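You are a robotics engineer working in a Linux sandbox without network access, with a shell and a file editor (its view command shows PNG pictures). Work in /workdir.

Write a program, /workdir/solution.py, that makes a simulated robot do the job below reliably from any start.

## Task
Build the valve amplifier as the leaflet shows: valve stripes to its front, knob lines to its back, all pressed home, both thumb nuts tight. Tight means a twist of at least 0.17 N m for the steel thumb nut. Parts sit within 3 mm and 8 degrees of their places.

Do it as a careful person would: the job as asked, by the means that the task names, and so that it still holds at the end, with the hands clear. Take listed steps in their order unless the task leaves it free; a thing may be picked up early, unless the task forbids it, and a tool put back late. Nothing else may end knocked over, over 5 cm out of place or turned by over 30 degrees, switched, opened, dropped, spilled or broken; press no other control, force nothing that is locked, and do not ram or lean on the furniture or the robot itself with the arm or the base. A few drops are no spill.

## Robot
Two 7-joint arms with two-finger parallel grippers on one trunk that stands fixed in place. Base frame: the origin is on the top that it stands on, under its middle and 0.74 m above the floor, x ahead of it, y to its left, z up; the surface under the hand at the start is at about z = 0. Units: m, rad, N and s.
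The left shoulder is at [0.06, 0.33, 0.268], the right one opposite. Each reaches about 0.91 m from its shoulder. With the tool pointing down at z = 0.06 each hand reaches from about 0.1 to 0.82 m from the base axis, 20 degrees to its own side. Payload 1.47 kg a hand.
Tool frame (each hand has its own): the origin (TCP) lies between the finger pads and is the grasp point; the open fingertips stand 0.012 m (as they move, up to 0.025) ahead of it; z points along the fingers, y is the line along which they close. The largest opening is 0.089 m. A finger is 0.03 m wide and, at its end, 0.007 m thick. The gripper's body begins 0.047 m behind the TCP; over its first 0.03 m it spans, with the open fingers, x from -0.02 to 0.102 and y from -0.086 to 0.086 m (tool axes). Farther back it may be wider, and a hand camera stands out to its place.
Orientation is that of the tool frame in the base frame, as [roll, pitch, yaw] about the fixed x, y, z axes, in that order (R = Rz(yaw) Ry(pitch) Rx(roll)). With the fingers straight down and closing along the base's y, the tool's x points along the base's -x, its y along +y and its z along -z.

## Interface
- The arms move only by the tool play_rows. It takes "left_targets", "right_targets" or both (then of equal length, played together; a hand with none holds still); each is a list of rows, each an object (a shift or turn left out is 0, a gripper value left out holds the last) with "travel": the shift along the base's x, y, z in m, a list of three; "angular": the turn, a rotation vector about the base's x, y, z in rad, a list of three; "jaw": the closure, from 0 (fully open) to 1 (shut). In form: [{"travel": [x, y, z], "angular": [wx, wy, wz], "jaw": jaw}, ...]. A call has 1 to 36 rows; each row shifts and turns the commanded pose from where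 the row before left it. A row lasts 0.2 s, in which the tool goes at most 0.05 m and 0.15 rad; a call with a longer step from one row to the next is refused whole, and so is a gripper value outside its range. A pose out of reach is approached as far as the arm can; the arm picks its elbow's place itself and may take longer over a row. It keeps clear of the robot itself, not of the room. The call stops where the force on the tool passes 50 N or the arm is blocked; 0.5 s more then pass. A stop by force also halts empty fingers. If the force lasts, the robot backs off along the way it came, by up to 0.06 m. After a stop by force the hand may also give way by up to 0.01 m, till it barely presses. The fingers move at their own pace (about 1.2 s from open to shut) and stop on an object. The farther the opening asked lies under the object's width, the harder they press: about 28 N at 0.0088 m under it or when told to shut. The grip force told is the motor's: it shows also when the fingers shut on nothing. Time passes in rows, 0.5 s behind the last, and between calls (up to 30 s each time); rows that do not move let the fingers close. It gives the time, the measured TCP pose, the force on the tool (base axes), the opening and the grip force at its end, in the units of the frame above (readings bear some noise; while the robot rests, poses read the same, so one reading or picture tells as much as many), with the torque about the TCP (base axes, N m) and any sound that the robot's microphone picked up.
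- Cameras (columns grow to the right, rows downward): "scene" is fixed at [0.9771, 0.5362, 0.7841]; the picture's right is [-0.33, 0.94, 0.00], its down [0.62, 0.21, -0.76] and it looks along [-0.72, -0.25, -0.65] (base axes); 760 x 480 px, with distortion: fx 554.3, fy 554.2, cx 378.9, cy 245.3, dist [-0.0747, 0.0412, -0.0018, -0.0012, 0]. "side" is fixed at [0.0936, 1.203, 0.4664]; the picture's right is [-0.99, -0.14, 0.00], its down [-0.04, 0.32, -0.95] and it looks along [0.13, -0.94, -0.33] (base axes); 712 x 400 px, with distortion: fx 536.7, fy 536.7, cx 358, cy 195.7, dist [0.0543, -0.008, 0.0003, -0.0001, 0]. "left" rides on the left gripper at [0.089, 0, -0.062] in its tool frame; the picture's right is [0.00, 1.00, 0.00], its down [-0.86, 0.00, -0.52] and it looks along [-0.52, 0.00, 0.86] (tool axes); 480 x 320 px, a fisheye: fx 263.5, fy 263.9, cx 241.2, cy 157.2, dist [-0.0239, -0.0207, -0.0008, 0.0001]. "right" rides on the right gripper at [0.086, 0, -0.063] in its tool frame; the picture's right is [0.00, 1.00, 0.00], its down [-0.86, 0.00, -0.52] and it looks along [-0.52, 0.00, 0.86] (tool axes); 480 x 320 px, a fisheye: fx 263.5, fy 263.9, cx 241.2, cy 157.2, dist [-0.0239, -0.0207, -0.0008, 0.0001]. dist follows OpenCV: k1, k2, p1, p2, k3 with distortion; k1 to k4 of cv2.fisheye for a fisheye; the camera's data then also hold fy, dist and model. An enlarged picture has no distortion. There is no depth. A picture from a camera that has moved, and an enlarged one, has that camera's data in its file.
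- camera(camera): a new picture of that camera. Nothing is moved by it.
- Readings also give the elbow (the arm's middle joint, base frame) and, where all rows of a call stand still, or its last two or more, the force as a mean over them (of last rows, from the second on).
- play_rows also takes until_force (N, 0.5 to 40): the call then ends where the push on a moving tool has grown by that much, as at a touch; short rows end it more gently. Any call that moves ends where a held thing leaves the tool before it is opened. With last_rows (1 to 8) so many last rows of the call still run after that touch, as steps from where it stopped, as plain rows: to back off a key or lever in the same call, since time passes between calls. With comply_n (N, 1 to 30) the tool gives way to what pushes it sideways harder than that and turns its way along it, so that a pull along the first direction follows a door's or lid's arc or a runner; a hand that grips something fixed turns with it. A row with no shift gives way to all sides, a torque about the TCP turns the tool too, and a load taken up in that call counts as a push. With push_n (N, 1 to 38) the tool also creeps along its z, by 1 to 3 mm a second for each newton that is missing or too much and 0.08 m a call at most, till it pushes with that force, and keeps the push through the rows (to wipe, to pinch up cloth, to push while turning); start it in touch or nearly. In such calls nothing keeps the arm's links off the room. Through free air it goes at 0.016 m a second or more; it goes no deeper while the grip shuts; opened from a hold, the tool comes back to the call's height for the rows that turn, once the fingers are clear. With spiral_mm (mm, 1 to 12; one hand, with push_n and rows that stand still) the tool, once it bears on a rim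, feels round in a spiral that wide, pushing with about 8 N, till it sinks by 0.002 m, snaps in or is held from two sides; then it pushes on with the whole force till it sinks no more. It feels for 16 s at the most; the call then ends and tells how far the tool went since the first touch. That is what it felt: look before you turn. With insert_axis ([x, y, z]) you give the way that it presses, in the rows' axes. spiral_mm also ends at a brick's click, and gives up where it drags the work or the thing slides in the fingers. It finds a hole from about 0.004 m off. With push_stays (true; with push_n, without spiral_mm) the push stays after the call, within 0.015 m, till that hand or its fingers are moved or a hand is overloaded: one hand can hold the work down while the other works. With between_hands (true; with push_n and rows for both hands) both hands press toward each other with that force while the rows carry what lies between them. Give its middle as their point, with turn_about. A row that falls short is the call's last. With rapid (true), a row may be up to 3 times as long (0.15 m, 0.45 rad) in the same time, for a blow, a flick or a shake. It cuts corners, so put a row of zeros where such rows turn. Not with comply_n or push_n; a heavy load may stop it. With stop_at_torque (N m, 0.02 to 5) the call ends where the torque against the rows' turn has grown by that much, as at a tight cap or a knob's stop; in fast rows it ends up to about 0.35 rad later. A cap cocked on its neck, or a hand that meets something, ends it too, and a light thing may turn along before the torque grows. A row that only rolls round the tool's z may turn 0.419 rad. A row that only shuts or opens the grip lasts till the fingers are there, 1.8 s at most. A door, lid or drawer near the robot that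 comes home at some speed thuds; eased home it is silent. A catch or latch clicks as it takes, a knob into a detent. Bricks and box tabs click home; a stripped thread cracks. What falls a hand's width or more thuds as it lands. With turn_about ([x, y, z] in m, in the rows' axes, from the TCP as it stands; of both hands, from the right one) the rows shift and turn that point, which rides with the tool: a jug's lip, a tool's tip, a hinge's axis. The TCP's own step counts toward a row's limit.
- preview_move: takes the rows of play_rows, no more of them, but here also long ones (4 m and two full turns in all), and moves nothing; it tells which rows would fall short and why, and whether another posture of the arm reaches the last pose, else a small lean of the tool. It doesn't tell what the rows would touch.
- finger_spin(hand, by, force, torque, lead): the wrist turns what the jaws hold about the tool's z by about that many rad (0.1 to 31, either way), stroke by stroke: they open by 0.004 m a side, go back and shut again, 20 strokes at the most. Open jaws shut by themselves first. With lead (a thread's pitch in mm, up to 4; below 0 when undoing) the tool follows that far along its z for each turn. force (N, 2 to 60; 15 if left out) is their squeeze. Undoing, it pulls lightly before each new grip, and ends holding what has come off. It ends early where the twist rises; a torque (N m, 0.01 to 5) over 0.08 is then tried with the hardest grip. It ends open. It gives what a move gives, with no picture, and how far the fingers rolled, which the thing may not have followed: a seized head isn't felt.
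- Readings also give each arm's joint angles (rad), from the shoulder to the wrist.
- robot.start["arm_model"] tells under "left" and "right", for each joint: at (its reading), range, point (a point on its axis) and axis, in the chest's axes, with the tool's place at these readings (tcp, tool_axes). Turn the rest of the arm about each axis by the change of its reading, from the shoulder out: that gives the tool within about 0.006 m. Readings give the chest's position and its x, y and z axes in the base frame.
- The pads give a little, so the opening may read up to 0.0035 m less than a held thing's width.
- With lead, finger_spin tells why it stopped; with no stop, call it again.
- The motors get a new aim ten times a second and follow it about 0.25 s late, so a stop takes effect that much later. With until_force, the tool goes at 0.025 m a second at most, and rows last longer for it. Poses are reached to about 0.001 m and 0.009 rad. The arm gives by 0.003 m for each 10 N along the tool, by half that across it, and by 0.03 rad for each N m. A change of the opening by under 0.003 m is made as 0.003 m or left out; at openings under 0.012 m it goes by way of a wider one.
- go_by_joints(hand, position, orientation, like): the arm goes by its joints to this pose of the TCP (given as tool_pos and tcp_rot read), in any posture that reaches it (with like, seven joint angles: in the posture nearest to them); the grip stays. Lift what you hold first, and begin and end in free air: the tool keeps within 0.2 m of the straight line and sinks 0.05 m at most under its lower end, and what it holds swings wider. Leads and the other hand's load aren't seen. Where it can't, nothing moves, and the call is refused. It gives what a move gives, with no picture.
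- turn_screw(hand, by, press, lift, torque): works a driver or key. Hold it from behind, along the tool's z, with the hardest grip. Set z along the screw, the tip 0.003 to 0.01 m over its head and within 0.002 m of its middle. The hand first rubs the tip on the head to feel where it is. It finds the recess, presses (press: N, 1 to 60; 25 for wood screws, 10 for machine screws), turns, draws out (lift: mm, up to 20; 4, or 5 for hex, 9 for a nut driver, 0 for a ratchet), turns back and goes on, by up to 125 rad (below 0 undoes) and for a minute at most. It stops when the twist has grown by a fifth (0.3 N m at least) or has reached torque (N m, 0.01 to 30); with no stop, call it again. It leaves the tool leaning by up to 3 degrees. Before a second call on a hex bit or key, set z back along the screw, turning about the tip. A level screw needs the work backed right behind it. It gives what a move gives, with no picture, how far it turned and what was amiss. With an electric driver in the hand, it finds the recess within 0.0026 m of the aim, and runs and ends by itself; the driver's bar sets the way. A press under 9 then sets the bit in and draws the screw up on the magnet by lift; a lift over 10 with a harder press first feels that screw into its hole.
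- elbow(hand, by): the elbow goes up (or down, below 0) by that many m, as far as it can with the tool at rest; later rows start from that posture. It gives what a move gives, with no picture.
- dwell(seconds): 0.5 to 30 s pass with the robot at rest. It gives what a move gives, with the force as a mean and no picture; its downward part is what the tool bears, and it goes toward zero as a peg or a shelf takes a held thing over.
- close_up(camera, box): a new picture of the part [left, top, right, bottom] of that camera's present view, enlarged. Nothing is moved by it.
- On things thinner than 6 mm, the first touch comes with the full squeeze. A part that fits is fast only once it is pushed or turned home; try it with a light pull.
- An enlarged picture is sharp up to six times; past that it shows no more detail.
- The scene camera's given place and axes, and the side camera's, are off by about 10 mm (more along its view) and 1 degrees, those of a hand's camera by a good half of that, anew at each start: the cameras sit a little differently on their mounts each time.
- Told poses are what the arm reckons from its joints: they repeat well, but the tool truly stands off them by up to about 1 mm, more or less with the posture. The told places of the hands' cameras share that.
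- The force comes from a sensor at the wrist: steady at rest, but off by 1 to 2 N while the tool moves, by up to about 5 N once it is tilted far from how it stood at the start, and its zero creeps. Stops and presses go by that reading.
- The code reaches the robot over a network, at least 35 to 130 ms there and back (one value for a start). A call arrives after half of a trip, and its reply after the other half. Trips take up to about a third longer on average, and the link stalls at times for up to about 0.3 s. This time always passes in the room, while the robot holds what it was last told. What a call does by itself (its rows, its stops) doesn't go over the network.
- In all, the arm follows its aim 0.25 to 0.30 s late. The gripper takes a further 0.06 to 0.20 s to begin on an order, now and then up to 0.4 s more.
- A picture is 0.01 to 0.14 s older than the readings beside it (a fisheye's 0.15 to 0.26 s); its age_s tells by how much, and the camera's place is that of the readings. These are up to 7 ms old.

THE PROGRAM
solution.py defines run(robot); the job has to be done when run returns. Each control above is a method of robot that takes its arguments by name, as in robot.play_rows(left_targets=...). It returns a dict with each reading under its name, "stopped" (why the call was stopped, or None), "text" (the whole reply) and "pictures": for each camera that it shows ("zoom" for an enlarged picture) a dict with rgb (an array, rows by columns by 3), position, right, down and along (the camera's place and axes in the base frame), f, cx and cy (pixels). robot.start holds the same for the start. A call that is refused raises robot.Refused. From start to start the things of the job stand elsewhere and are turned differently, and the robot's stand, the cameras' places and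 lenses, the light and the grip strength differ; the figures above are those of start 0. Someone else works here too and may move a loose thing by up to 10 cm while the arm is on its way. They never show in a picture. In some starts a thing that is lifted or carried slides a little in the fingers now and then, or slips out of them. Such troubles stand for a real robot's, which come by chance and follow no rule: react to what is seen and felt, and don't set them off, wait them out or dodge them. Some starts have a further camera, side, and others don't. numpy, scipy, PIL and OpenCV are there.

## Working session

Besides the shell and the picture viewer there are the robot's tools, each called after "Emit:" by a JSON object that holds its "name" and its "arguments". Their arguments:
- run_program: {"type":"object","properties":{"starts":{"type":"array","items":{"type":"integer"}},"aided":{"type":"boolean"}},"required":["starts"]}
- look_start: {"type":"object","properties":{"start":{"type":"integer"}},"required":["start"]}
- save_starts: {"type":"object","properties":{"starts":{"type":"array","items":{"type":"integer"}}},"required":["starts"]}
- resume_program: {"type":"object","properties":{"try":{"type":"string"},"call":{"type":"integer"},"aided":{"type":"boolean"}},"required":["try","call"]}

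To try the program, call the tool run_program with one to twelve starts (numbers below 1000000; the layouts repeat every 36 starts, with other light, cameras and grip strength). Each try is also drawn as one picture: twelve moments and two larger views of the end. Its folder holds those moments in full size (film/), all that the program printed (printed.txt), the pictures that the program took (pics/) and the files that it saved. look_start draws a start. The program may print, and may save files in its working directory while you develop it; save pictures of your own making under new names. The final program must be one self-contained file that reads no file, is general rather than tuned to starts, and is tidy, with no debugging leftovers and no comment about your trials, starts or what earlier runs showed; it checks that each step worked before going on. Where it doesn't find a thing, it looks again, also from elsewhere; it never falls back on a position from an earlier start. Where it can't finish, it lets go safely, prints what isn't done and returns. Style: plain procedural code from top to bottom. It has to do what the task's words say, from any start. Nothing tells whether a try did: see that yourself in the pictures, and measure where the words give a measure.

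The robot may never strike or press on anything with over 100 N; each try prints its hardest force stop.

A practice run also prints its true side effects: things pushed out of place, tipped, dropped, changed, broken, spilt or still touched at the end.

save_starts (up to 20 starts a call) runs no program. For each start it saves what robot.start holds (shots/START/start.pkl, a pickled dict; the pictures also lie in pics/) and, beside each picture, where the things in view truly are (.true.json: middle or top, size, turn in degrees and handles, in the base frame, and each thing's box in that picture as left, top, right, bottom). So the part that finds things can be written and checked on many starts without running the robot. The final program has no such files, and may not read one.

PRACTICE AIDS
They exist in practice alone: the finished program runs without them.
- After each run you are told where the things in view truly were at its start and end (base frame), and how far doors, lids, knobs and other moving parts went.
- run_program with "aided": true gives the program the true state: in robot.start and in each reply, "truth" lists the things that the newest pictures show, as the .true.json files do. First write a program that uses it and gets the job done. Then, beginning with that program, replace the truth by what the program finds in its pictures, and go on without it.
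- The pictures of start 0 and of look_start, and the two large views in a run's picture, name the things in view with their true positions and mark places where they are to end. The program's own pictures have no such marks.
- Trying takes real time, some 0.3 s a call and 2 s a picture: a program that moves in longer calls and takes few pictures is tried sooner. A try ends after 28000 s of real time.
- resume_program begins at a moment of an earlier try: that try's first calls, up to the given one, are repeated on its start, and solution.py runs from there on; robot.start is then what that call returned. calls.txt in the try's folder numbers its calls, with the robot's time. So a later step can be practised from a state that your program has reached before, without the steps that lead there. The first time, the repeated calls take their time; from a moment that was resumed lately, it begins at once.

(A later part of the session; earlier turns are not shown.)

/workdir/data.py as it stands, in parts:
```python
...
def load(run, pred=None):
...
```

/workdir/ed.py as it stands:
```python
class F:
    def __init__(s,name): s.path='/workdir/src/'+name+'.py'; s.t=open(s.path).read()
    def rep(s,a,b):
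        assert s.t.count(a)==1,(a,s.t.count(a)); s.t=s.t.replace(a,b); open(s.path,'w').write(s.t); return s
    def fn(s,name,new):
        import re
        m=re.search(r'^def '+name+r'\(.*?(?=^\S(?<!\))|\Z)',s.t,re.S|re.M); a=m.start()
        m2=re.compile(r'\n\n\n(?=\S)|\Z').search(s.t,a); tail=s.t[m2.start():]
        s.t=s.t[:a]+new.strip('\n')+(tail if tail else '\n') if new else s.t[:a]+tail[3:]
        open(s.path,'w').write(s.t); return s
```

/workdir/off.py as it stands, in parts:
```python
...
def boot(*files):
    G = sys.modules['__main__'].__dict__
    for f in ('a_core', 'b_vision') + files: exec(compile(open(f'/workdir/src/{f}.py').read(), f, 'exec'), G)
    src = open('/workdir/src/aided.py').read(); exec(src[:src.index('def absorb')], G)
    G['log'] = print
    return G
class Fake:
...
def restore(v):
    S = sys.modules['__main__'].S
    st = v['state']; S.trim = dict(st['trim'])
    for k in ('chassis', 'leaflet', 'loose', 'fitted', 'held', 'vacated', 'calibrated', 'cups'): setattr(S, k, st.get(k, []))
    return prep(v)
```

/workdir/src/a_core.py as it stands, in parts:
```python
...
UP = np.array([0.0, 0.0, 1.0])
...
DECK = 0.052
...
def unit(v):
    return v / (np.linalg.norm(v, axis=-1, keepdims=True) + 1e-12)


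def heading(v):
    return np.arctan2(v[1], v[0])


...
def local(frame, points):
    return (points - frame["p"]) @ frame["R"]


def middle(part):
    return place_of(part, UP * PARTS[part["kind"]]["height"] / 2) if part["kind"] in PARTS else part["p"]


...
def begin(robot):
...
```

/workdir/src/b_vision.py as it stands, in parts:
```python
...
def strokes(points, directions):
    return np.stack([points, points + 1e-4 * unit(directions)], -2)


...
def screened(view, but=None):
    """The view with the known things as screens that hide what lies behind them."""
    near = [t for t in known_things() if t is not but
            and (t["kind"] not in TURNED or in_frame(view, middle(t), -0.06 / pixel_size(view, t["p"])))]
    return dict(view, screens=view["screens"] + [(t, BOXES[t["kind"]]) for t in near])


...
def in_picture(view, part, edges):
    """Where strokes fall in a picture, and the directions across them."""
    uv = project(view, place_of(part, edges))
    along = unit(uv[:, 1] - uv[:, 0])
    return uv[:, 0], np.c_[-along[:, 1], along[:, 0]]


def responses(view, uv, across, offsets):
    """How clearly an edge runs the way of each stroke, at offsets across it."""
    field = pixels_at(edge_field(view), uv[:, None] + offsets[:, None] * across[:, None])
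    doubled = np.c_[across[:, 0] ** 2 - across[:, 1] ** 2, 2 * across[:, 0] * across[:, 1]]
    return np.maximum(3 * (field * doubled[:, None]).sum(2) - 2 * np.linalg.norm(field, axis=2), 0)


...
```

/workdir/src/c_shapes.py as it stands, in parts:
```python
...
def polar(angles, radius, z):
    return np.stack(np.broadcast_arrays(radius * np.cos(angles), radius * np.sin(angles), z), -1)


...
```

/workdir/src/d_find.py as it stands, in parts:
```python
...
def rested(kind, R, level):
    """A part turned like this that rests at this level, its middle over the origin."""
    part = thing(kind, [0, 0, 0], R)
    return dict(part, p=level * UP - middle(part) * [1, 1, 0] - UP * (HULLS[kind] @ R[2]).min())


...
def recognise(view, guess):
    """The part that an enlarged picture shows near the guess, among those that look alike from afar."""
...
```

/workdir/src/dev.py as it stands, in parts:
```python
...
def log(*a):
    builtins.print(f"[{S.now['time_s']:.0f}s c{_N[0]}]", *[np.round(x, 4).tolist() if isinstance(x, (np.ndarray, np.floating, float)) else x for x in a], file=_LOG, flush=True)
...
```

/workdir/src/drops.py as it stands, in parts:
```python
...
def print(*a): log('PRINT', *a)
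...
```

View /workdir/v/a.png

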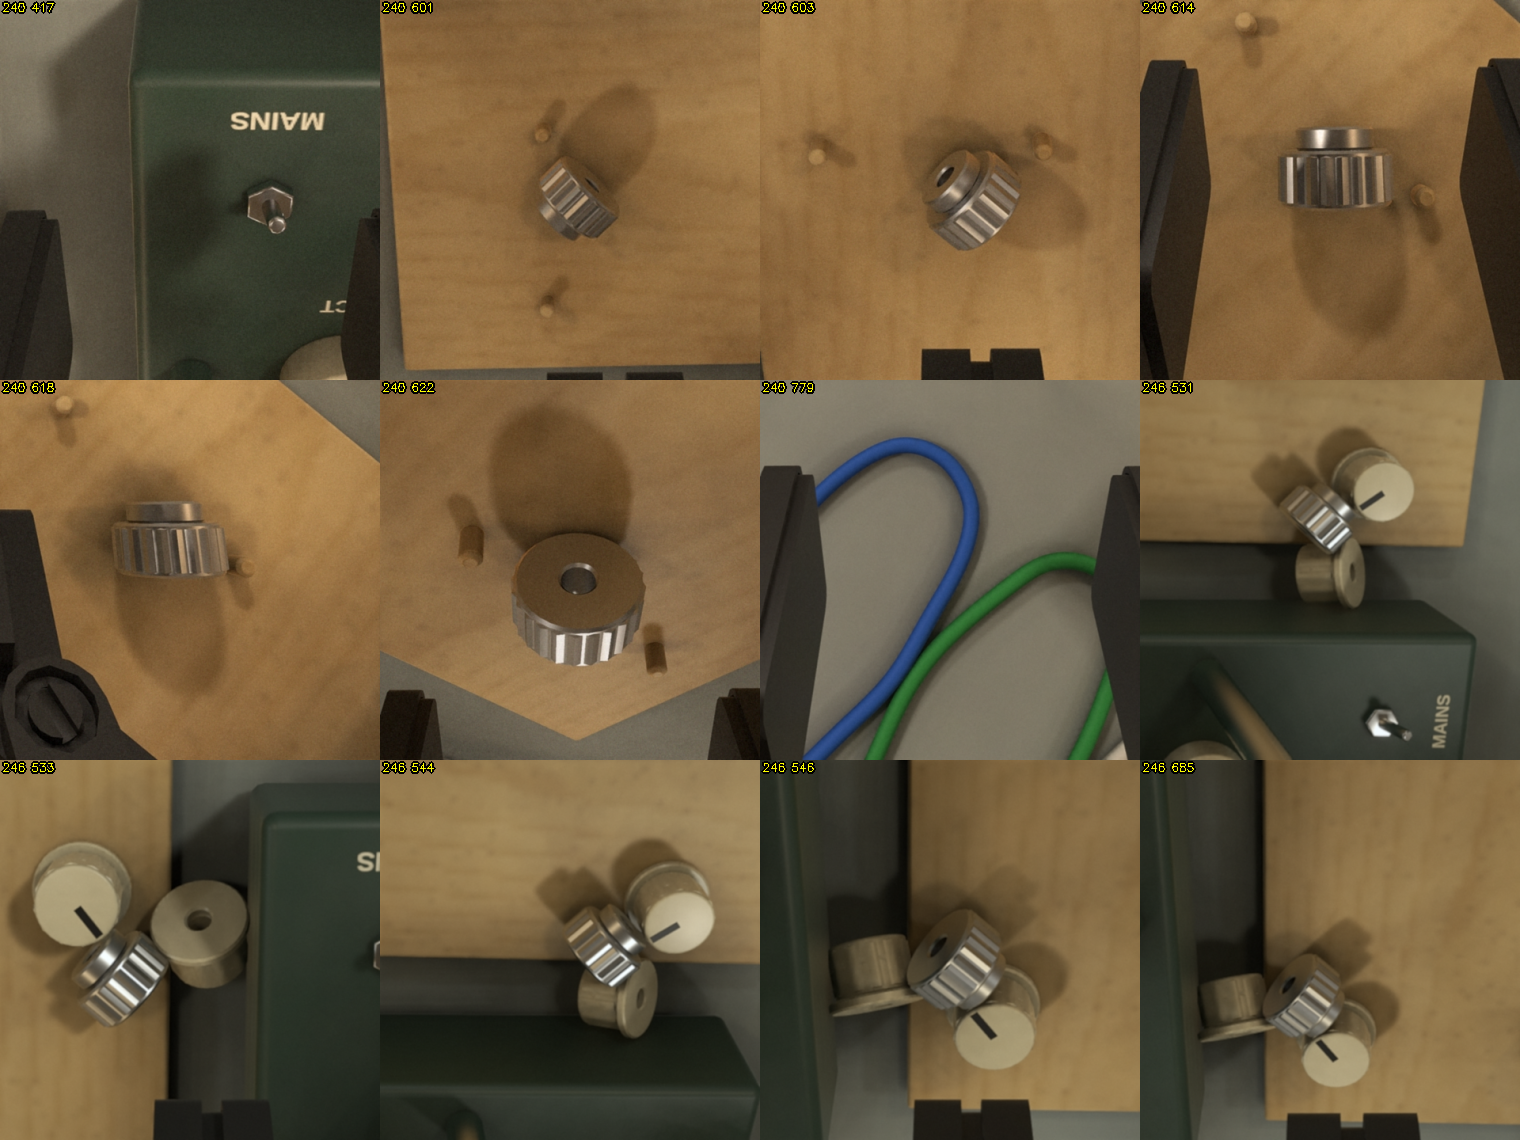

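```bash
cd /workdir && cat > k11.py <<'E'
from off import *
import os,re
boot('c_shapes','d_find','e_work')
out=[]
runs=sorted(glob.glob('runs/02[456]_start*'))+sorted(glob.glob('runs/023_start1[67]*'))
for d in runs[int(sys.argv[1])::2]:
    run=os.path.basename(d); begin(Fake(run))
    want={}
    for l in open(d+'/log.txt'):
        m=re.match(r'\[\d+s c(\d+)\] RECOGNISE (\w+) (T?) \S+ (\[.*?\]) -> (\w+) sc (\S+)/(\S+) at (\[.*?\])',l)
        if m and m.group(5)=='nut' and float(m.group(7))>.17: want[int(m.group(1))]=np.array(eval(m.group(8)))
        m=re.match(r'\[\d+s c(\d+)\] PRINT .*the nut is not where',l)
        if m: want[int(m.group(1))]=None
    for v in load(run,lambda d:d['call'] in want and d['stack'][-1] in('look_at','examine')):
        v=restore(v); c=want[v['call']]
        if c is None:
            ray=v['axes'][:,2]; c=v['at']+ray*(0.02-v['at'][2])/ray[2]
        level=.005 if c[2]<.04 else DECK
        s=recognise(screened(dict(v)) if v['stack'][-1]=='look_at' else v,dict(rested('nut',np.eye(3),level),level=level,p=np.r_[c[:2],c[2]-.0085]))
        T=[t for t in v['truth'] if t['name']=='steel thumb nut' and np.linalg.norm(np.array(t['centre'])-c)<.02]
        v['cache']={}; v.pop('state')
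        out.append((v,s,T[0] if T else None))
pickle.dump(out,open(f'k11_{sys.argv[1]}.pkl','wb')); print(len(out))
E
python - <<'E'
from ed import F
F('d_find').rep('''"nut": ([(0.004, 0.017, 0.005, 1)],''','''"nut": ([(0.006, 0.016, 0.012, 1), (0.017, 0.017, 0.005, 1)],''')
E
export OMP_NUM_THREADS=1; time (python k11.py 0 & python k11.py 1; wait)
cat > k12.py <<'E'
from off import *
boot('c_shapes','d_find','e_work')
def knurling(view, part):
    angles = heading(local(part, view["at"])) + np.linspace(-1.0, 1.0, 40)
    ridges = strokes(polar(angles[:, None], 0.0122, np.array([0.008, 0.011, 0.014])).reshape(-1, 3), UP)
    return responses(view, *in_picture(view, part, ridges), np.array([-1., 0, 1])).max(1).mean()
D=pickle.load(open('k11_0.pkl','rb'))+pickle.load(open('k11_1.pkl','rb'))
rows=[]
for v,s,t in D:
    if s['kind']!='nut' or s['proof']<.15: 
        if t: print('lost',v['run'][-3:],v['call'],s['kind'],'%.2f/%.2f'%(s['score'],s['proof']))
        continue
    tilt=np.degrees(np.arccos(np.clip(s['R'][2,2],-1,1)))
    good=t is not None and abs(tilt-t['tilt'])<20 and np.linalg.norm(middle(s)-t['centre'])<.009
    e=unit(local(s,v['at'])); rows.append((2*good+(t is not None and not good),knurling(v,s),s['score'],s['proof'],np.degrees(np.arccos(abs(e[2]))),tilt,v['run'][-3:],v['call'],v['stack'][-1][:4]))
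for g in(2,1,0):
    r=sorted(x for x in rows if x[0]==g); print('class',g,len(r),np.quantile([x[1] for x in r],[0,.05,.25,.5,.75,.95,1]).round(2))
    for x in (r[:14] if g==2 else r[-14:]): print('   knurl %.2f sc %.2f/%.2f view %.0f tilt %.0f'%x[1:6],*x[6:])
E
python k12.py
```

```text
124
187
lost 171 79 knob 0.30/0.24
lost 246 544 knob 0.71/0.34
lost 246 871 cup 0.51/0.00
class 2 216 [0.01 0.03 0.05 0.09 0.14 0.51 0.65]
   knurl 0.01 sc 0.38/0.34 view 21 tilt 176 177 145 look
   knurl 0.01 sc 0.61/0.55 view 19 tilt 0 232 79 look
   knurl 0.02 sc 0.63/0.51 view 31 tilt 0 169 81 look
   knurl 0.02 sc 0.52/0.39 view 31 tilt 2 177 79 look
   knurl 0.02 sc 0.51/0.35 view 30 tilt 0 176 79 look
   knurl 0.02 sc 0.50/0.28 view 31 tilt 0 243 80 look
   knurl 0.02 sc 0.48/0.30 view 29 tilt 1 241 77 look
   knurl 0.02 sc 0.39/0.34 view 18 tilt 0 179 208 look
   knurl 0.03 sc 0.39/0.33 view 19 tilt 0 179 224 look
   knurl 0.03 sc 0.63/0.49 view 31 tilt 0 169 79 look
   knurl 0.03 sc 0.67/0.55 view 30 tilt 0 246 79 look
   knurl 0.03 sc 0.49/0.37 view 26 tilt 4 177 74 look
   knurl 0.03 sc 0.67/0.56 view 30 tilt 0 246 81 look
   knurl 0.03 sc 0.56/0.47 view 27 tilt 0 175 81 look
class 1 9 [0.03 0.03 0.04 0.05 0.07 0.1  0.11]
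   knurl 0.03 sc 0.43/0.37 view 34 tilt 177 232 140 look
   knurl 0.03 sc 0.32/0.23 view 17 tilt 0 180 194 look
   knurl 0.04 sc 0.53/0.40 view 29 tilt 0 237 460 look
   knurl 0.04 sc 0.43/0.31 view 19 tilt 0 176 191 look
   knurl 0.05 sc 0.36/0.30 view 25 tilt 0 176 193 exam
   knurl 0.06 sc 0.32/0.20 view 31 tilt 0 176 189 look
   knurl 0.07 sc 0.44/0.34 view 29 tilt 0 180 196 look
   knurl 0.09 sc 0.36/0.24 view 15 tilt 0 176 105 look
   knurl 0.11 sc 0.44/0.32 view 34 tilt 0 180 198 exam
class 0 48 [0.   0.   0.   0.01 0.05 0.14 0.37]
   knurl 0.05 sc 0.37/0.30 view 87 tilt 119 240 415 look
   knurl 0.05 sc 0.21/0.16 view 78 tilt 42 179 251 exam
   knurl 0.05 sc 0.36/0.20 view 87 tilt 120 179 246 look
   knurl 0.06 sc 0.50/0.35 view 89 tilt 72 246 561 look
   knurl 0.06 sc 0.35/0.25 view 87 tilt 92 246 667 look
   knurl 0.06 sc 0.34/0.29 view 86 tilt 59 237 116 look
   knurl 0.08 sc 0.41/0.33 view 86 tilt 79 246 686 look
   knurl 0.09 sc 0.29/0.26 view 87 tilt 80 240 413 look
   knurl 0.11 sc 0.66/0.56 view 25 tilt 45 246 563 look
   knurl 0.12 sc 0.37/0.34 view 16 tilt 0 246 533 look
   knurl 0.13 sc 0.42/0.31 view 57 tilt 24 235 277 look
   knurl 0.15 sc 0.40/0.21 view 88 tilt 92 172 491 look
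   knurl 0.15 sc 0.43/0.20 view 88 tilt 115 246 531 look
   knurl 0.37 sc 0.81/0.76 view 5 tilt 40 246 671 exam
real	3m30.557s
user	5m59.829s
sys	0m2.375s
```

```bash
cd /workdir && ls && wc -l src/*.py && cat build.sh
```

```text
__pycache__
ba.py
base.py
build.sh
data.py
e1.py
e2.py
e3.py
e4.py
e5.py
e6.py
e7.py
ed.py
ev.py
ex.pkl
feat.py
g.sh
k1.pkl
k1.py
k10.py
k11.py
k11_0.pkl
k11_1.pkl
k12.py
k2.py
k3.py
k4.py
k5.pkl
k5.py
k6.py
k7.py
k8.py
k9.py
k9_0.pkl
k9_1.pkl
l1.py
l10.py
l11.py
l12.py
l13.py
l14.py
l15.py
l16.py
l2.py
l3.py
l4.py
l5.py
l6.py
l7.py
l8.py
l9.py
learn.py
lint.py
log.txt
m1.pkl
m1.py
m2.pkl
m2.py
m3.py
m4.py
m5.py
m6.py
m6r.py
m7.py
mock.py
mont.py
n1.pkl
n2.pkl
nuts.pkl
o0.txt
o1.txt
off.py
old
p.sh
pics
pics.pkl
poses.pkl
prep.py
r1.py
r10.py
r11.py
r12.py
r13.py
r14.py
r15.py
r16.py
r17.py
r2.py
r3.py
r4.py
r5.py
r6.py
r7.py
r8.py
r9.py
runs
s1.py
s2.py
s3.py
s4.py
s5.py
s6.py
s7.py
s8.py
s9.py
shots
solution.py
src
start0
t1.py
tab.py
tmp_ed.py
trims.pkl
v
   621 src/a_core.py
   159 src/aided.py
   343 src/b_vision.py
   119 src/c_shapes.py
   372 src/d_find.py
    73 src/dev.py
    52 src/drops.py
   698 src/e_work.py
    58 src/models.py
     1 src/nospin.py
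    42 src/probe1.py
  2538 total
#!/bin/sh
cd /workdir; cat src/a_core.py src/b_vision.py src/c_shapes.py src/d_find.py src/e_work.py "$@" > solution.py
```

```bash
cd /workdir && cat src/c_shapes.py
```

```text
# ---------------------------------------------------------------- what the things look like

def millimetres(values):
    return np.array(values, float) / 1000


def dome(z, radius, height):
    return [(z + height * np.sin(a), radius * np.cos(a)) for a in np.linspace(0, np.pi / 2, 7)]


def valve_shape(glass, height, getter_radius):
    """A valve's solid profile, rings and glass."""
    getter = height - 8.2
    solid = [(12, 0), (12, 15.9), (31, 15.9), (31, 0), (getter, 0)] + dome(getter, getter_radius, 7.4)
    rings = [(12, 15.9), (31, 15.9), (39.5, 11.3), (height - 17.4, 11.3), (getter, getter_radius)]
    return solid, rings, glass


# Profiles and rings as (z, r) in mm.
TURNED = {
    "knob": ([(0, 0), (0, 13.4), (3, 13.4), (3.3, 11.4), (17.8, 10.8), (17.8, 0)],
             [(0, 3.2), (0, 13.4), (3, 13.4), (17.8, 10.8)]),
    "cap": ([(0, 0), (0, 10.5), (8.8, 10.5), (8.9, 9.4), (12.3, 8.8), (17.6, 4.9), (17.6, 0)],
            [(0, 5.7), (0, 10.5), (8.8, 10.5), (8.8, 9.4), (17.6, 4.9)]),
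    "nut": ([(0, 0), (0, 8.8), (5, 8.8), (5.1, 12.2), (16.5, 12.2), (17, 11.9), (17, 0)],
            [(0, 3.7), (0, 8.8), (4.8, 9.0), (5.1, 11.9), (17, 11.9), (16.7, 3.4)]),
    "shield": ([(0, 0), (0, 19.3), (65.8, 19.3), (65.8, 0)],
               [(0, 17.9), (0, 19.3), (8.7, 19.3), (57.3, 19.3), (65.8, 19.3), (65.8, 17.9)]),
    "stud": ([(0, 0), (0, 2.5), (11.5, 2.5), (11.5, 0)], [(11.5, 2.5)]),
    "short": valve_shape([(31, 14.1)] + dome(61, 14.1, 12.7), 74, 12.5),
    "tall": valve_shape([(31, 14.7)] + dome(77.2, 14.7, 12.5), 90, 12.7),
    "fat": valve_shape([(31, 13.4), (64.5, 19), (79.3, 14)] + dome(85.5, 14, 10.5), 96, 12.1),
}


def chassis_edges():
    edges = [frame_lines(-0.1596, 0.1596, -0.0945, 0.0945, 0.0498, 0.004), ring(PILOT, FRONT_ROW, 0.0547, 0.0113)]
    for x in SOCKETS:
        edges += [ring(x, 0, SOCKET_TOP, 0.00444), ring(x, 0, SOCKET_TOP - 0.0004, 0.01642, 0.0015),
                  frame_lines(x - 0.002, x + 0.002, -0.016, -0.011, SOCKET_TOP, 0.001)]
        edges += [ring(x + 0.00872 * np.cos(a), 0.00872 * np.sin(a), SOCKET_TOP, 0.00163)
                  for a in np.radians(np.arange(22.5, 360, 45))]
    for x in DIALS:
        for a in np.radians(np.arange(-45, 226, 27)):
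            for flank in (-0.0005, 0.0005):
                centre = [x, FRONT_ROW, DECK + 0.0002] + flank * compass(a + np.pi / 2)
                edges.append(line(centre + 0.015 * compass(a), centre + 0.0172 * compass(a), 0.001))
    for x in POSTS:
        edges += [ring(x, 0, 0.155, 0.0055), ring(x, 0, POST_TOP, 0.0025)]
    return np.vstack(edges)


def guard_edges():
    face = 0.0024
    edges = [ring(x, 0, face, 0.0109) for x in SOCKETS] + [ring(x, 0, face, 0.004) for x in POSTS]
    for s in (-1, 1):
        edges += [line([s * 0.16, -0.022, face], [s * 0.16, 0.022, face]),
                  line([-0.13, s * 0.022, 0.0115], [0.13, s * 0.022, 0.0115], 0.003)]
        edges += [line([end * 0.13, s * 0.022, face], [end * 0.16, s * 0.022, face]) for end in (-1, 1)]
    return np.vstack(edges)


def leaflet_edges():
    """Its border and the dark plan in its corner."""
    return np.vstack([frame_lines(-0.21, 0.21, 0, 0.297, 0, 0.006), frame_lines(0.044, 0.158, 0.011, 0.075, 0, 0.004)])


PROFILES = {kind: millimetres(shape[0]) for kind, shape in TURNED.items()}
SURFACES = {kind: [lathe(millimetres(profile)) for profile in shape[::2]] for kind, shape in TURNED.items()}
EDGES = {kind: np.vstack([ring(0, 0, z, r) for z, r in millimetres(shape[1])]) for kind, shape in TURNED.items()}
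EDGES.update(chassis=chassis_edges(), guard=guard_edges(), leaflet=leaflet_edges(),
             cup=np.vstack([ring(0, 0, 0.012, 0.011), ring(0, 0, 0.012, 0.0145)]),
             pointer=frame_lines(-0.0013, 0.0013, 0, 0.0102, 0.0184, 0.0002))


def polar(angles, radius, z):
    return np.stack(np.broadcast_arrays(radius * np.cos(angles), radius * np.sin(angles), z), -1)


def colours_at(view, part, points):
    """The colours at points given in the part's frame."""
    uv = project(view, place_of(part, points.reshape(-1, 1, 3)))
    return pixels_at(view["rgb"].astype(np.float32), uv).reshape(points.shape)


def read_mark(view, part, within=np.pi):
    """The part turned on its axis to where its line or stripe shows, and how clearly that shows."""
    turns = np.radians(np.arange(-180.0, 180))
    if part["kind"] == "knob":
        along, across = np.meshgrid(np.linspace(3, 8.4, 8), [-2.3, -1.8, -0.8, 0.8, 1.8, 2.3], indexing="ij")
        points = polar(turns[:, None, None] + np.arctan2(along, across), np.hypot(along, across), 18.2)
        values = -np.log(colours_at(view, part, points / 1000).mean(-1) + 8)
        shows = abs(turns) <= within
    else:
        radius, offset = np.meshgrid([14.7, 15.1, 15.5], np.radians([-18, -12, -6, 6, 12, 18]), indexing="ij")
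        points = polar(turns[:, None, None] + offset - np.pi / 2, radius, 31.45)
        values = np.log(colours_at(view, part, points / 1000).min(-1) + 15)
        shows = (abs(turns) <= within) & (abs(wrap(turns - np.pi / 2 - heading(local(part, view["at"])))) < 1.6)
    before, inside, after = np.moveaxis(values.reshape(360, -1, 3, 2).mean(-1), -1, 0)
    contrast = (inside - np.maximum(before, after)).mean(1) * shows
    best = contrast.argmax()
    near = np.arange(-12, 13)
    weight = np.maximum(contrast[(best + near) % 360] - contrast[best] / 2, 1e-9)
    R = part["R"] @ turn(UP * (turns[best] + np.radians(weight @ near / weight.sum())))
    if part["kind"] == "knob":
        pointer = fit(view, thing("pointer", part["p"], R), [0.001, 0.001, 0, 0, 0, 0.1], 0.0004, R.T)
        R = pointer["R"] if pointer["score"] > 0.5 else R
    return dict(part, R=R), contrast[best]


def tint(view, part, low, high, inner, outer):
    """The usual colour of the part's surface between two heights and two radii."""
    points, normals = (v.reshape(-1, 3) for v in SURFACES[part["kind"]][0])
    facing = (unit(local(part, view["at"]) - points) * normals).sum(1) > 0.3
    z, r = points[:, 2], apart(points, 0)
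    points = points[facing & (z >= low) & (z <= high) & (r >= inner) & (r <= outer)]
    return np.median(colours_at(view, part, points[::3]), 0) + 2 if len(points) else np.full(3, np.nan)
```

```bash
cd /workdir && cat src/d_find.py
```

```text
# ---------------------------------------------------------------- finding things

# How far the axis of a part that has toppled leans, in degrees: on level ground, and propped on an edge.
TOPPLED = {"knob": (100, 180), "cap": (90, 125, 180), "nut": (52, 90, 180), "shield": (90,),
           "short": (92,), "tall": (92,), "fat": (85,)}
PROPPED = {kind: (25, 70, 115, 155) if PARTS[kind]["height"] < 0.03 else (50, 70, 110, 130) for kind in TOPPLED}
RIVALS = (VALVES + ("shield",), ("knob", "cap", "nut"), ("guard",))
CONVINCING = 0.32
# Bands of the surface (two heights, two radii), and the least and most red : green, blue : green and brightness.
COLOURS = {
    "knob": ([(0, 0.018, 0.003, 1)], (0.95, 0.6, 0.7), (1.33, 0.92, 9.0)),
    "cap": ([(0.01, 0.0165, 0, 1), (0, 0, 0, 0.003)], (2.0, 0.0, 0.0), (99.0, 9.0, 9.0)),
    "nut": ([(0.006, 0.016, 0.012, 1), (0.017, 0.017, 0.005, 1)], (0.88, 0.65, 0.45), (1.35, 1.15, 9.0)),
    "shield": ([(0, 0.066, 0.019, 1)], (0.88, 0.55, 0.45), (1.45, 1.15, 9.0)),
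    **{kind: ([(PARTS[kind]["height"] - 0.009, 1, 0, 1)], (0.88, 0.58, 0.2), (1.38, 1.15, 0.95)) for kind in VALVES},
}
STATIONS = {"left": (0.7, 0.5, 0.3, 0.1, -0.1), "right": (-0.3, -0.5)}


def rested(kind, R, level):
    """A part turned like this that rests at this level, its middle over the origin."""
    part = thing(kind, [0, 0, 0], R)
    return dict(part, p=level * UP - middle(part) * [1, 1, 0] - UP * (HULLS[kind] @ R[2]).min())


def resting_poses(kind, tilts, level, step):
    """The part with its axis leaning by each of the tilts, all round; upright if there are none."""
    if not tilts:
        return [rested(kind, S.chassis["R"], level)]
    step = 10 if PARTS[kind]["height"] > 0.03 else step
    return [rested(kind, turn(UP * yaw) @ turn([0, np.radians(tilt), 0]), level) for tilt in tilts
            for yaw in np.radians(np.arange(0, 1 if tilt == 180 else 180 if kind == "shield" else 360, step))]


def rivals(kind):
    return next(group for group in RIVALS if kind in group)


def open_places(view, level, step, band=1.0):
    """The places over the table at this level that the view shows, in square patches."""
    places = grid(0.42, step) + np.r_[view["at"][:2], level]
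    places = places[(places[:, 0] > 0.04) & (abs(places[:, 1] - view["at"][1]) < band)]
    if level >= DECK:
        places = places[(abs(local(S.chassis, places))[:, :2] < [0.16, 0.095]).all(1)]
    places = places[in_frame(view, places + 0.01 * UP, 12)]
    places = places[~hidden(view, places + 0.01 * UP)] * [1, 1, 0]
    patch = places[:, :2] // 0.13 @ [1, 100]
    return [places[patch == k] for k in np.unique(patch)]


def promise(view, part, shifts):
    """How much the view looks like the part after each of the shifts."""
    score = likeness(view, part, thinned(view, part, 3.0)[:60], shifts, likeness_maps(view, 3))
    hull = HULLS[part["kind"]]
    core = strokes(hull[np.linspace(0, len(hull) - 1, 30).astype(int)] * [0.6, 0.6, 1], UP)
    if part["kind"] == "chassis":
        light, dark = (strokes(np.array([[x + dx, y, SOCKET_TOP] for x in SOCKETS for dx, y in spots]), UP)
                       for spots in (((-0.005, 0), (0, 0.005), (0.005, 0)), ((0.026, 0), (-0.026, 0), (0, -0.03))))
        for points, sign in ((light, 0.3), (dark, -0.3)):
            score = score + sign * likeness(view, part, points, shifts, lightness_maps(view))
    elif "earlier" in view and part["kind"] in TURNED:
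        score = score + 0.6 * likeness(view, part, core, shifts, novelty_maps(view))
    elif part["kind"] == "shield" and not is_upright(part):
        angles = heading(local(part, view["at"])) + np.linspace(-0.9, 0.9, 9)
        streaks = strokes(polar(angles[:, None], 0.0193, np.linspace(0.005, 0.061, 6)).reshape(-1, 3), UP)
        score = score + 0.6 * likeness(view, part, streaks, shifts, sheen_maps(view))
    elif part["kind"] in TURNED and not is_upright(part):
        score = score + 0.3 * likeness(view, part, core, shifts, standout_maps(view))
    return score


def best_places(view, shapes, patches, count, gap):
    """The poses of the shapes, anywhere in the patches, that the view bears out best."""
    scores, which = [], []
    for places in patches:
        centre = places.mean(0)
        table = np.array([promise(view, shifted(shape, centre), places - centre) for shape in shapes])
        scores.append(table.max(0))
        which.append(table.argmax(0))
    if not patches:
        return []
    scores, which, places = np.concatenate(scores), np.concatenate(which), np.vstack(patches)
    return [dict(shifted(shapes[which[k]], places[k]), score=scores[k]) for k in peaks(scores, places, count, gap)]


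def find_large(views, kind, level=0.0):
    """Sightings of the chassis, the leaflet or the guard in wide pictures, the likeliest first."""
    slope = turn([LEAFLET_SLOPE * (kind == "leaflet"), 0, 0])
    shapes = [thing(kind, level * UP, turn(UP * yaw) @ slope)
              for yaw in np.radians(np.arange(0, 180 if kind == "guard" else 360, 5))]
    found = []
    for view in (screened(view) for view in views if view["dist"] is not None):
        found += [(guess, view) for guess in best_places(view, shapes, open_places(view, level, 0.008, 0.13), 4, 0.03)]
    found.sort(key=lambda pair: -pair[0]["score"])
    fits = []
    for guess, view in found[:8]:
        guesses = [shifted(guess, 0, UP * yaw) for yaw in (-0.04, 0, 0.04) + (np.pi,) * (kind == "chassis")]
        fits.append(locate(view, guesses, 0.016, [0.004, 0.004, 0.004, 0.01, 0.01, 0.03], 2))
    return sorted(fits, key=lambda t: -t["score"])


def looks_right(view, part):
    """Whether the colours are those of the part's kind."""
    if part["kind"] == "chassis":
        sockets = np.array([[x, 0, SOCKET_TOP] for x in SOCKETS])
        shown = in_frame(view, place_of(part, sockets), 20) & ~hidden(view, place_of(part, sockets))
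        keyway, rear, deck = (colours_at(view, part, sockets + [0, y, 0]).mean(1) + 1 for y in (-0.0135, 0.0135, 0.025))
        return shown.sum() > 1 and np.median((rear / deck)[shown]) > 1.3 and np.median((keyway / rear)[shown]) < 0.85
    bands, least, most = COLOURS[part["kind"]]
    red, green, blue = np.transpose([tint(view, part, *band) for band in bands])
    colours = np.c_[red / green, blue / green, green / max(np.median(view["rgb"][::8, ::8]), 65)]
    return bool(((colours > least) & (colours < most)).all(1).any())


def candidates(views, kinds, toppled, level):
    """Where the enlarged pictures seem to show parts of these kinds."""
    found = []
    for view in (screened(view) for view in views if view["dist"] is None):
        patches = open_places(view, level, 0.004 if toppled else 0.003)
        for kind in kinds:
            shapes = resting_poses(kind, TOPPLED[kind] * toppled, level, 30)
            for guess in best_places(view, shapes, patches, 12, 0.012):
                whole = in_frame(view, place_of(guess, HULLS[kind]), 0).mean() > 0.8
                if whole and guess["score"] > 0.1 and looks_right(view, guess) and not is_ruled_out(guess):
                    part = fit(view, guess, [0.003, 0.003, 0.003] + [0.15 * toppled] * 3, 0.002)
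                    found.append(dict(part, score=part["score"] + part["proof"] + guess["score"], level=level))
        view["cache"].clear()
    return found


def is_taken(part):
    """Whether a known part, a socket or the mains switch is in that place already."""
    def spine(t):
        return place_of(t, np.linspace(0.2, 0.8, 10)[:, None] * UP * PARTS[t["kind"]]["height"])

    fixtures = place_of(S.chassis, [[MAINS, FRONT_ROW, 0.065]] + [[x, 0, 0.06] for x in SOCKETS])
    if PARTS[part["kind"]]["height"] < 0.03 and cdist(fixtures, [middle(part)]).min() < 0.018:
        return True
    return any(cdist(spine(t), spine(part)).min() < 0.7 * (PARTS[t["kind"]]["radius"] + PARTS[part["kind"]]["radius"])
               for t in known_things() if t["kind"] in COLOURS)


def is_ruled_out(part):
    """Whether it is known that no such part is there."""
    cups = [cup["p"] for cup in S.cups if part["kind"] not in VALVES]
    barren = [middle(t) for t in S.barren if t["kind"] in rivals(part["kind"])]
    return is_taken(part) or any(apart(p, middle(part)) < 0.014 for p in cups + barren)


def aliases(part):
    """The poses that look alike from afar, since the sockets and the guard's holes repeat."""
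    return [shifted(part, x * part["R"][:, 0], UP * yaw) for x in SOCKETS
            for yaw in ((0, np.pi) if part["kind"] == "chassis" else (0,))]


def best_of(fits):
    return max(fits, key=lambda t: t["score"], default=dict(score=0.0))


def overview(hand, y):
    """A wide picture and two enlarged halves of it, from high over a strip of the table."""
    take_turn(hand)
    psi, lean = side(hand) * np.sign(side(hand) * y - 0.2) * np.pi / 2, 0.32
    p = np.array([0.38, y, 0.45]) - orient(psi, lean) @ S.mount[hand][0]
    here = S.aim[hand][0]
    if hand in S.parked or here[2] < 0.33 or apart(here, p) > 0.3 or abs(wrap(attitude(hand)[0] - psi)) > 1:
        swing(hand, p, psi, lean)
    move(hand, [(p, psi, lean)], width=0.0)
    if S.held[hand] is None and opening(hand) > 0.005:
        set_fingers(hand, 0.0)
    views = [snapshot(hand, box) for box in (None, (55, 0, 255, 200), (225, 0, 425, 200))]
    first = S.first_views.setdefault((hand, y), views)
    return views if first is views else [dict(view, earlier=earlier) for view, earlier in zip(views, first)]


def is_in_sight(hand, p, R, target):
    """Whether a hand at this pose has the target well in view, and near enough."""
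    view = dict(camera_at(hand, p, R), screens=[(t, BOXES[t["kind"]]) for t in known_things()])
    u, v = project(view, target) - [view["cx"], view["cy"]]
    distance = np.linalg.norm(target - view["at"])
    return (abs(u) < 130 and -115 < v < 15 and 0.25 < distance < 0.48 and apart(target, view["at"]) > 0.25 * distance
            and not hidden(view, target[None] + 0.003 * UP)[0])


def look_at(points, margin, anew=False):
    """An enlarged picture of some points, from where a hand is or, if need be or anew, from elsewhere."""
    target = np.atleast_2d(points).mean(0)
    hands = S.calibrated or HANDS
    for hand in hands:
        if hand not in S.parked and not anew and is_in_sight(hand, *tool(hand), target):
            return zoom(hand, points, margin)
    cloud, options = obstacles(), []
    for hand, psi, lean in product(hands, np.radians(np.arange(0, 360, 30)), (0.0, 0.22, 0.45)):
        p = viewpoint(hand, target, psi, lean, 0.28 if anew else 0.38)
        detour = 0.3 * abs(abs(wrap(psi - attitude(hand)[0])) - 1.5 * anew) + (hand in S.parked)
        blind = not is_in_sight(hand, p, orient(psi, lean), target)
        options.append((awkwardness(hand, cloud, p, psi, lean, 0.0) + detour + 5 * blind, hand, psi, lean, p))
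    for cost, hand, psi, lean, p in sorted(options, key=lambda option: option[0])[:3]:
        if cost < 20 and succeeds(travel, hand, p, psi, lean, 0.0):
            return zoom(hand, points, margin)
    raise Setback("no hand gets a view of that place")


def succeeds(action, *arguments):
    try:
        action(*arguments)
    except Setback as setback:
        print("Setback:", setback)
        return False
    return True


def at_depths(view, part):
    """The part nearer and farther along the line of sight, as a camera that is not calibrated may see it."""
    ray = unit(part["p"] + SOCKET_TOP * UP - view["at"])
    return [shifted(part, depth * ray) for depth in np.linspace(-0.036, 0.036, 7)]


def confirmed(guess, anew=False):
    """The chassis or the guard as a closer look shows it, if it does."""
    kind = guess["kind"]
    height = SOCKET_TOP if kind == "chassis" else 0.0
    try:
        view = look_at(place_of(guess, [[-0.145, 0, height], [0.145, 0, height]]), 0.04, anew)
    except Setback:
        return None
    view = screened(view) if kind == "guard" else view
    fits = [locate(view, at_depths(view, alias), 0.026, [0.004, 0.004, 0.005, 0.01, 0.01, 0.03], 2)
            for alias in aliases(guess)]
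    best = best_of(t for t in fits if kind == "guard" or looks_right(view, t))
    return best if best["score"] > (0.42 if kind == "guard" else 0.52) else None


def find_chassis(views):
    """Finds the chassis, and calibrates on it the cameras of the hands that reach it."""
    for anew, guess in product((False, True), find_large(views, "chassis")[:5]):
        seen = confirmed(guess, anew)
        if seen:
            S.chassis = thing("chassis", seen["p"] * [1, 1, 0], turn(UP * heading(seen["R"][:, 0])))
            for hand in HANDS[::-1]:
                if apart(S.chassis["p"], S.shoulder[hand]) < 0.66:
                    calibrate(hand)
            if S.calibrated:
                return
            S.chassis = None
    raise Setback("the chassis does not show clearly")


def calibrate(hand):
    """Looks at the sockets from several sides to learn how the camera sits and just where the chassis is."""
    centre = min(SOCKETS[1:4], key=lambda x: abs(x) + strain(hand, place_of(S.chassis, [x, 0, 0.14]),
                                                              bearing(hand, S.chassis["p"]) + 2.1, 0.0))
    spot = place_of(S.chassis, [centre, 0, 0])
    sockets = place_of(S.chassis, [[centre + x, 0, SOCKET_TOP] for x in SOCKETS[1:4]])
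    spread, sightings = [0.003, 0.003, 0.004, 0.01, 0.01, 0.02], []
    for twist, height, back in ((-2.1, 0.25, 0.04), (-2.1, 0.14, 0.0), (0.0, 0.14, 0.0), (2.1, 0.14, 0.0)):
        psi = bearing(hand, spot) + twist
        if succeeds(travel, hand, spot + height * UP - back * compass(psi), psi, 0.0, OPEN):
            view = zoom(hand, sockets, 0.03)
            seen = fit(view, locate(view, at_depths(view, S.chassis), 0.022, spread), spread, 0.0003)
            if seen["score"] > 0.55:
                sightings.append((view, seen))
            elif not sightings:
                return
    if len(sightings) >= 3:
        S.trim[hand], S.chassis = solve_trim(sightings, centre)
        S.calibrated.append(hand)


def shortfall(kind):
    """How many more parts of a kind the leaflet asks for than are known."""
    known = [t["kind"] for t in S.loose + list(S.held.values()) if t] + [step[1] for step in S.fitted]
    return [step[1] for step in STEPS].count(kind) - known.count(kind)


def missing(kind):
    return shortfall(kind) > 0


def recognise(view, guess):
    """The part that an enlarged picture shows near the guess, among those that look alike from afar."""
    level, ray = guess["level"], middle(guess) - view["at"]

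    def in_line(shape, point):
        return shifted(shape, (view["at"] + ray * (point - view["at"])[2] / ray[2]) * [1, 1, 0])

    def sighting(kind, tilts):
        guesses = [in_line(shape, middle(shape)) for shape in resting_poses(kind, tilts, level, 15)]
        seen = locate(view, guesses, 0.018, [0.003, 0.003, 0.0015] + [0.15 * bool(tilts)] * 3, 10 if tilts else 3)
        if abs(lowest(seen) - level) > 0.01 or not looks_right(view, seen):
            return dict(seen, **UNSEEN)
        odds = (1.0 if kind == guess["kind"] or missing(kind) else 0.65) * (1.5 if abs(seen["R"][2, 2]) > 0.97 else 1.0)
        return dict(seen, level=level, evidence=seen["evidence"] * odds)

    cup = locate(view, [in_line(thing("cup", UP * BOARD, np.eye(3)), UP * 0.02)], 0.018, [0.003, 0.003, 0.0015, 0, 0, 0])
    fits = [sighting(kind, tilts) for kind in rivals(guess["kind"]) for tilts in ((), TOPPLED[kind])]
    if 0.25 < best_of(fits)["score"] < 0.5:
        fits += [sighting(kind, PROPPED[kind]) for kind in rivals(guess["kind"]) if kind == guess["kind"] or missing(kind)]
    return max(fits + [dict(cup, proof=0.0, evidence=1.5 * cup["evidence"])], key=lambda t: t["evidence"])


def is_proven(part):
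    """A nut's knurled rim shows less clearly than the other outlines."""
    return part["proof"] > CONVINCING * (0.75 if part["kind"] == "nut" else 1.0)


def take_stock(guesses, tries):
    """Has a closer look at the likeliest guesses, and lists the parts that it bears out."""
    for guess in sorted(guesses, key=lambda t: -t["score"]):
        if tries == 0 or not any(missing(t["kind"]) for t in guesses):
            return
        if is_ruled_out(guess) or not any(missing(kind) for kind in rivals(guess["kind"])):
            continue
        try:
            part = recognise(screened(look_at(middle(guess), 0.06)), guess)
            if 0.55 * CONVINCING < part["proof"] < CONVINCING:
                part = recognise(screened(look_at(middle(part), 0.05, True)), part)
        except Setback:
            part = dict(guess, **UNSEEN)
        if is_proven(part) and not is_taken(part):
            S.loose.append(part)
        else:
            S.barren.append(guess)
            tries -= 1


def find_guard(views, level):
    for guess in find_large(views, "guard", level)[:2]:
        seen = confirmed(guess) if missing("guard") and guess["score"] > CONVINCING else None
        if seen:
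            S.loose.append(seen)


def survey():
    """Finds the chassis, the leaflet and the parts."""
    views = [view for hand in HANDS for y in STATIONS[hand] for view in overview(hand, y)]
    find_chassis(views)
    views = [retrimmed(view, S.trim[view["hand"]]) for view in views]
    leaflet = best_of(find_large(views, "leaflet"))
    S.leaflet = leaflet if leaflet["score"] > 0.55 else None
    find_guard(views, 0.02)
    for kinds in RIVALS[:2]:
        take_stock(candidates(views, kinds, False, 0.007), 3)
    for kind in filter(missing, RIVALS[0] + RIVALS[1]):
        take_stock(candidates(views, [kind], True, 0.004), 6)
    S.barren = []


def search_for(kind):
    """Looks for a part that is not where it was: first near there, then everywhere."""
    S.loose = [t for t in S.loose if shortfall(t["kind"]) >= 0]
    last, lacking = S.last_seen.get(kind, S.chassis["p"]), shortfall(kind)
    levels = (0.005, DECK) + (GUARD_TOP,) * any(step[1] == "guard" for step in S.fitted)
    stations = [(hand, y) for hand in HANDS for y in STATIONS[hand]]
    seen = []
    for hand, y in sorted(stations, key=lambda s: abs(s[1] - last[1]) + (s[0] not in S.calibrated)):
        views = overview(hand, y)
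        if kind == "guard":
            for level in (0.02, 0.003):
                find_guard(views, level)
        else:
            take_stock([guess for toppled in (False, True) for level in levels
                        for guess in candidates(views, [kind], toppled, level)], 4)
        if shortfall(kind) < lacking:
            return
        seen += [{key: value for key, value in view.items() if key != "earlier"} for view in views]
    for toppled in (False, True) * (kind != "guard"):
        take_stock(candidates(seen, [kind], toppled, 0.005), 10)
    if shortfall(kind) == lacking:
        S.barren = []
```

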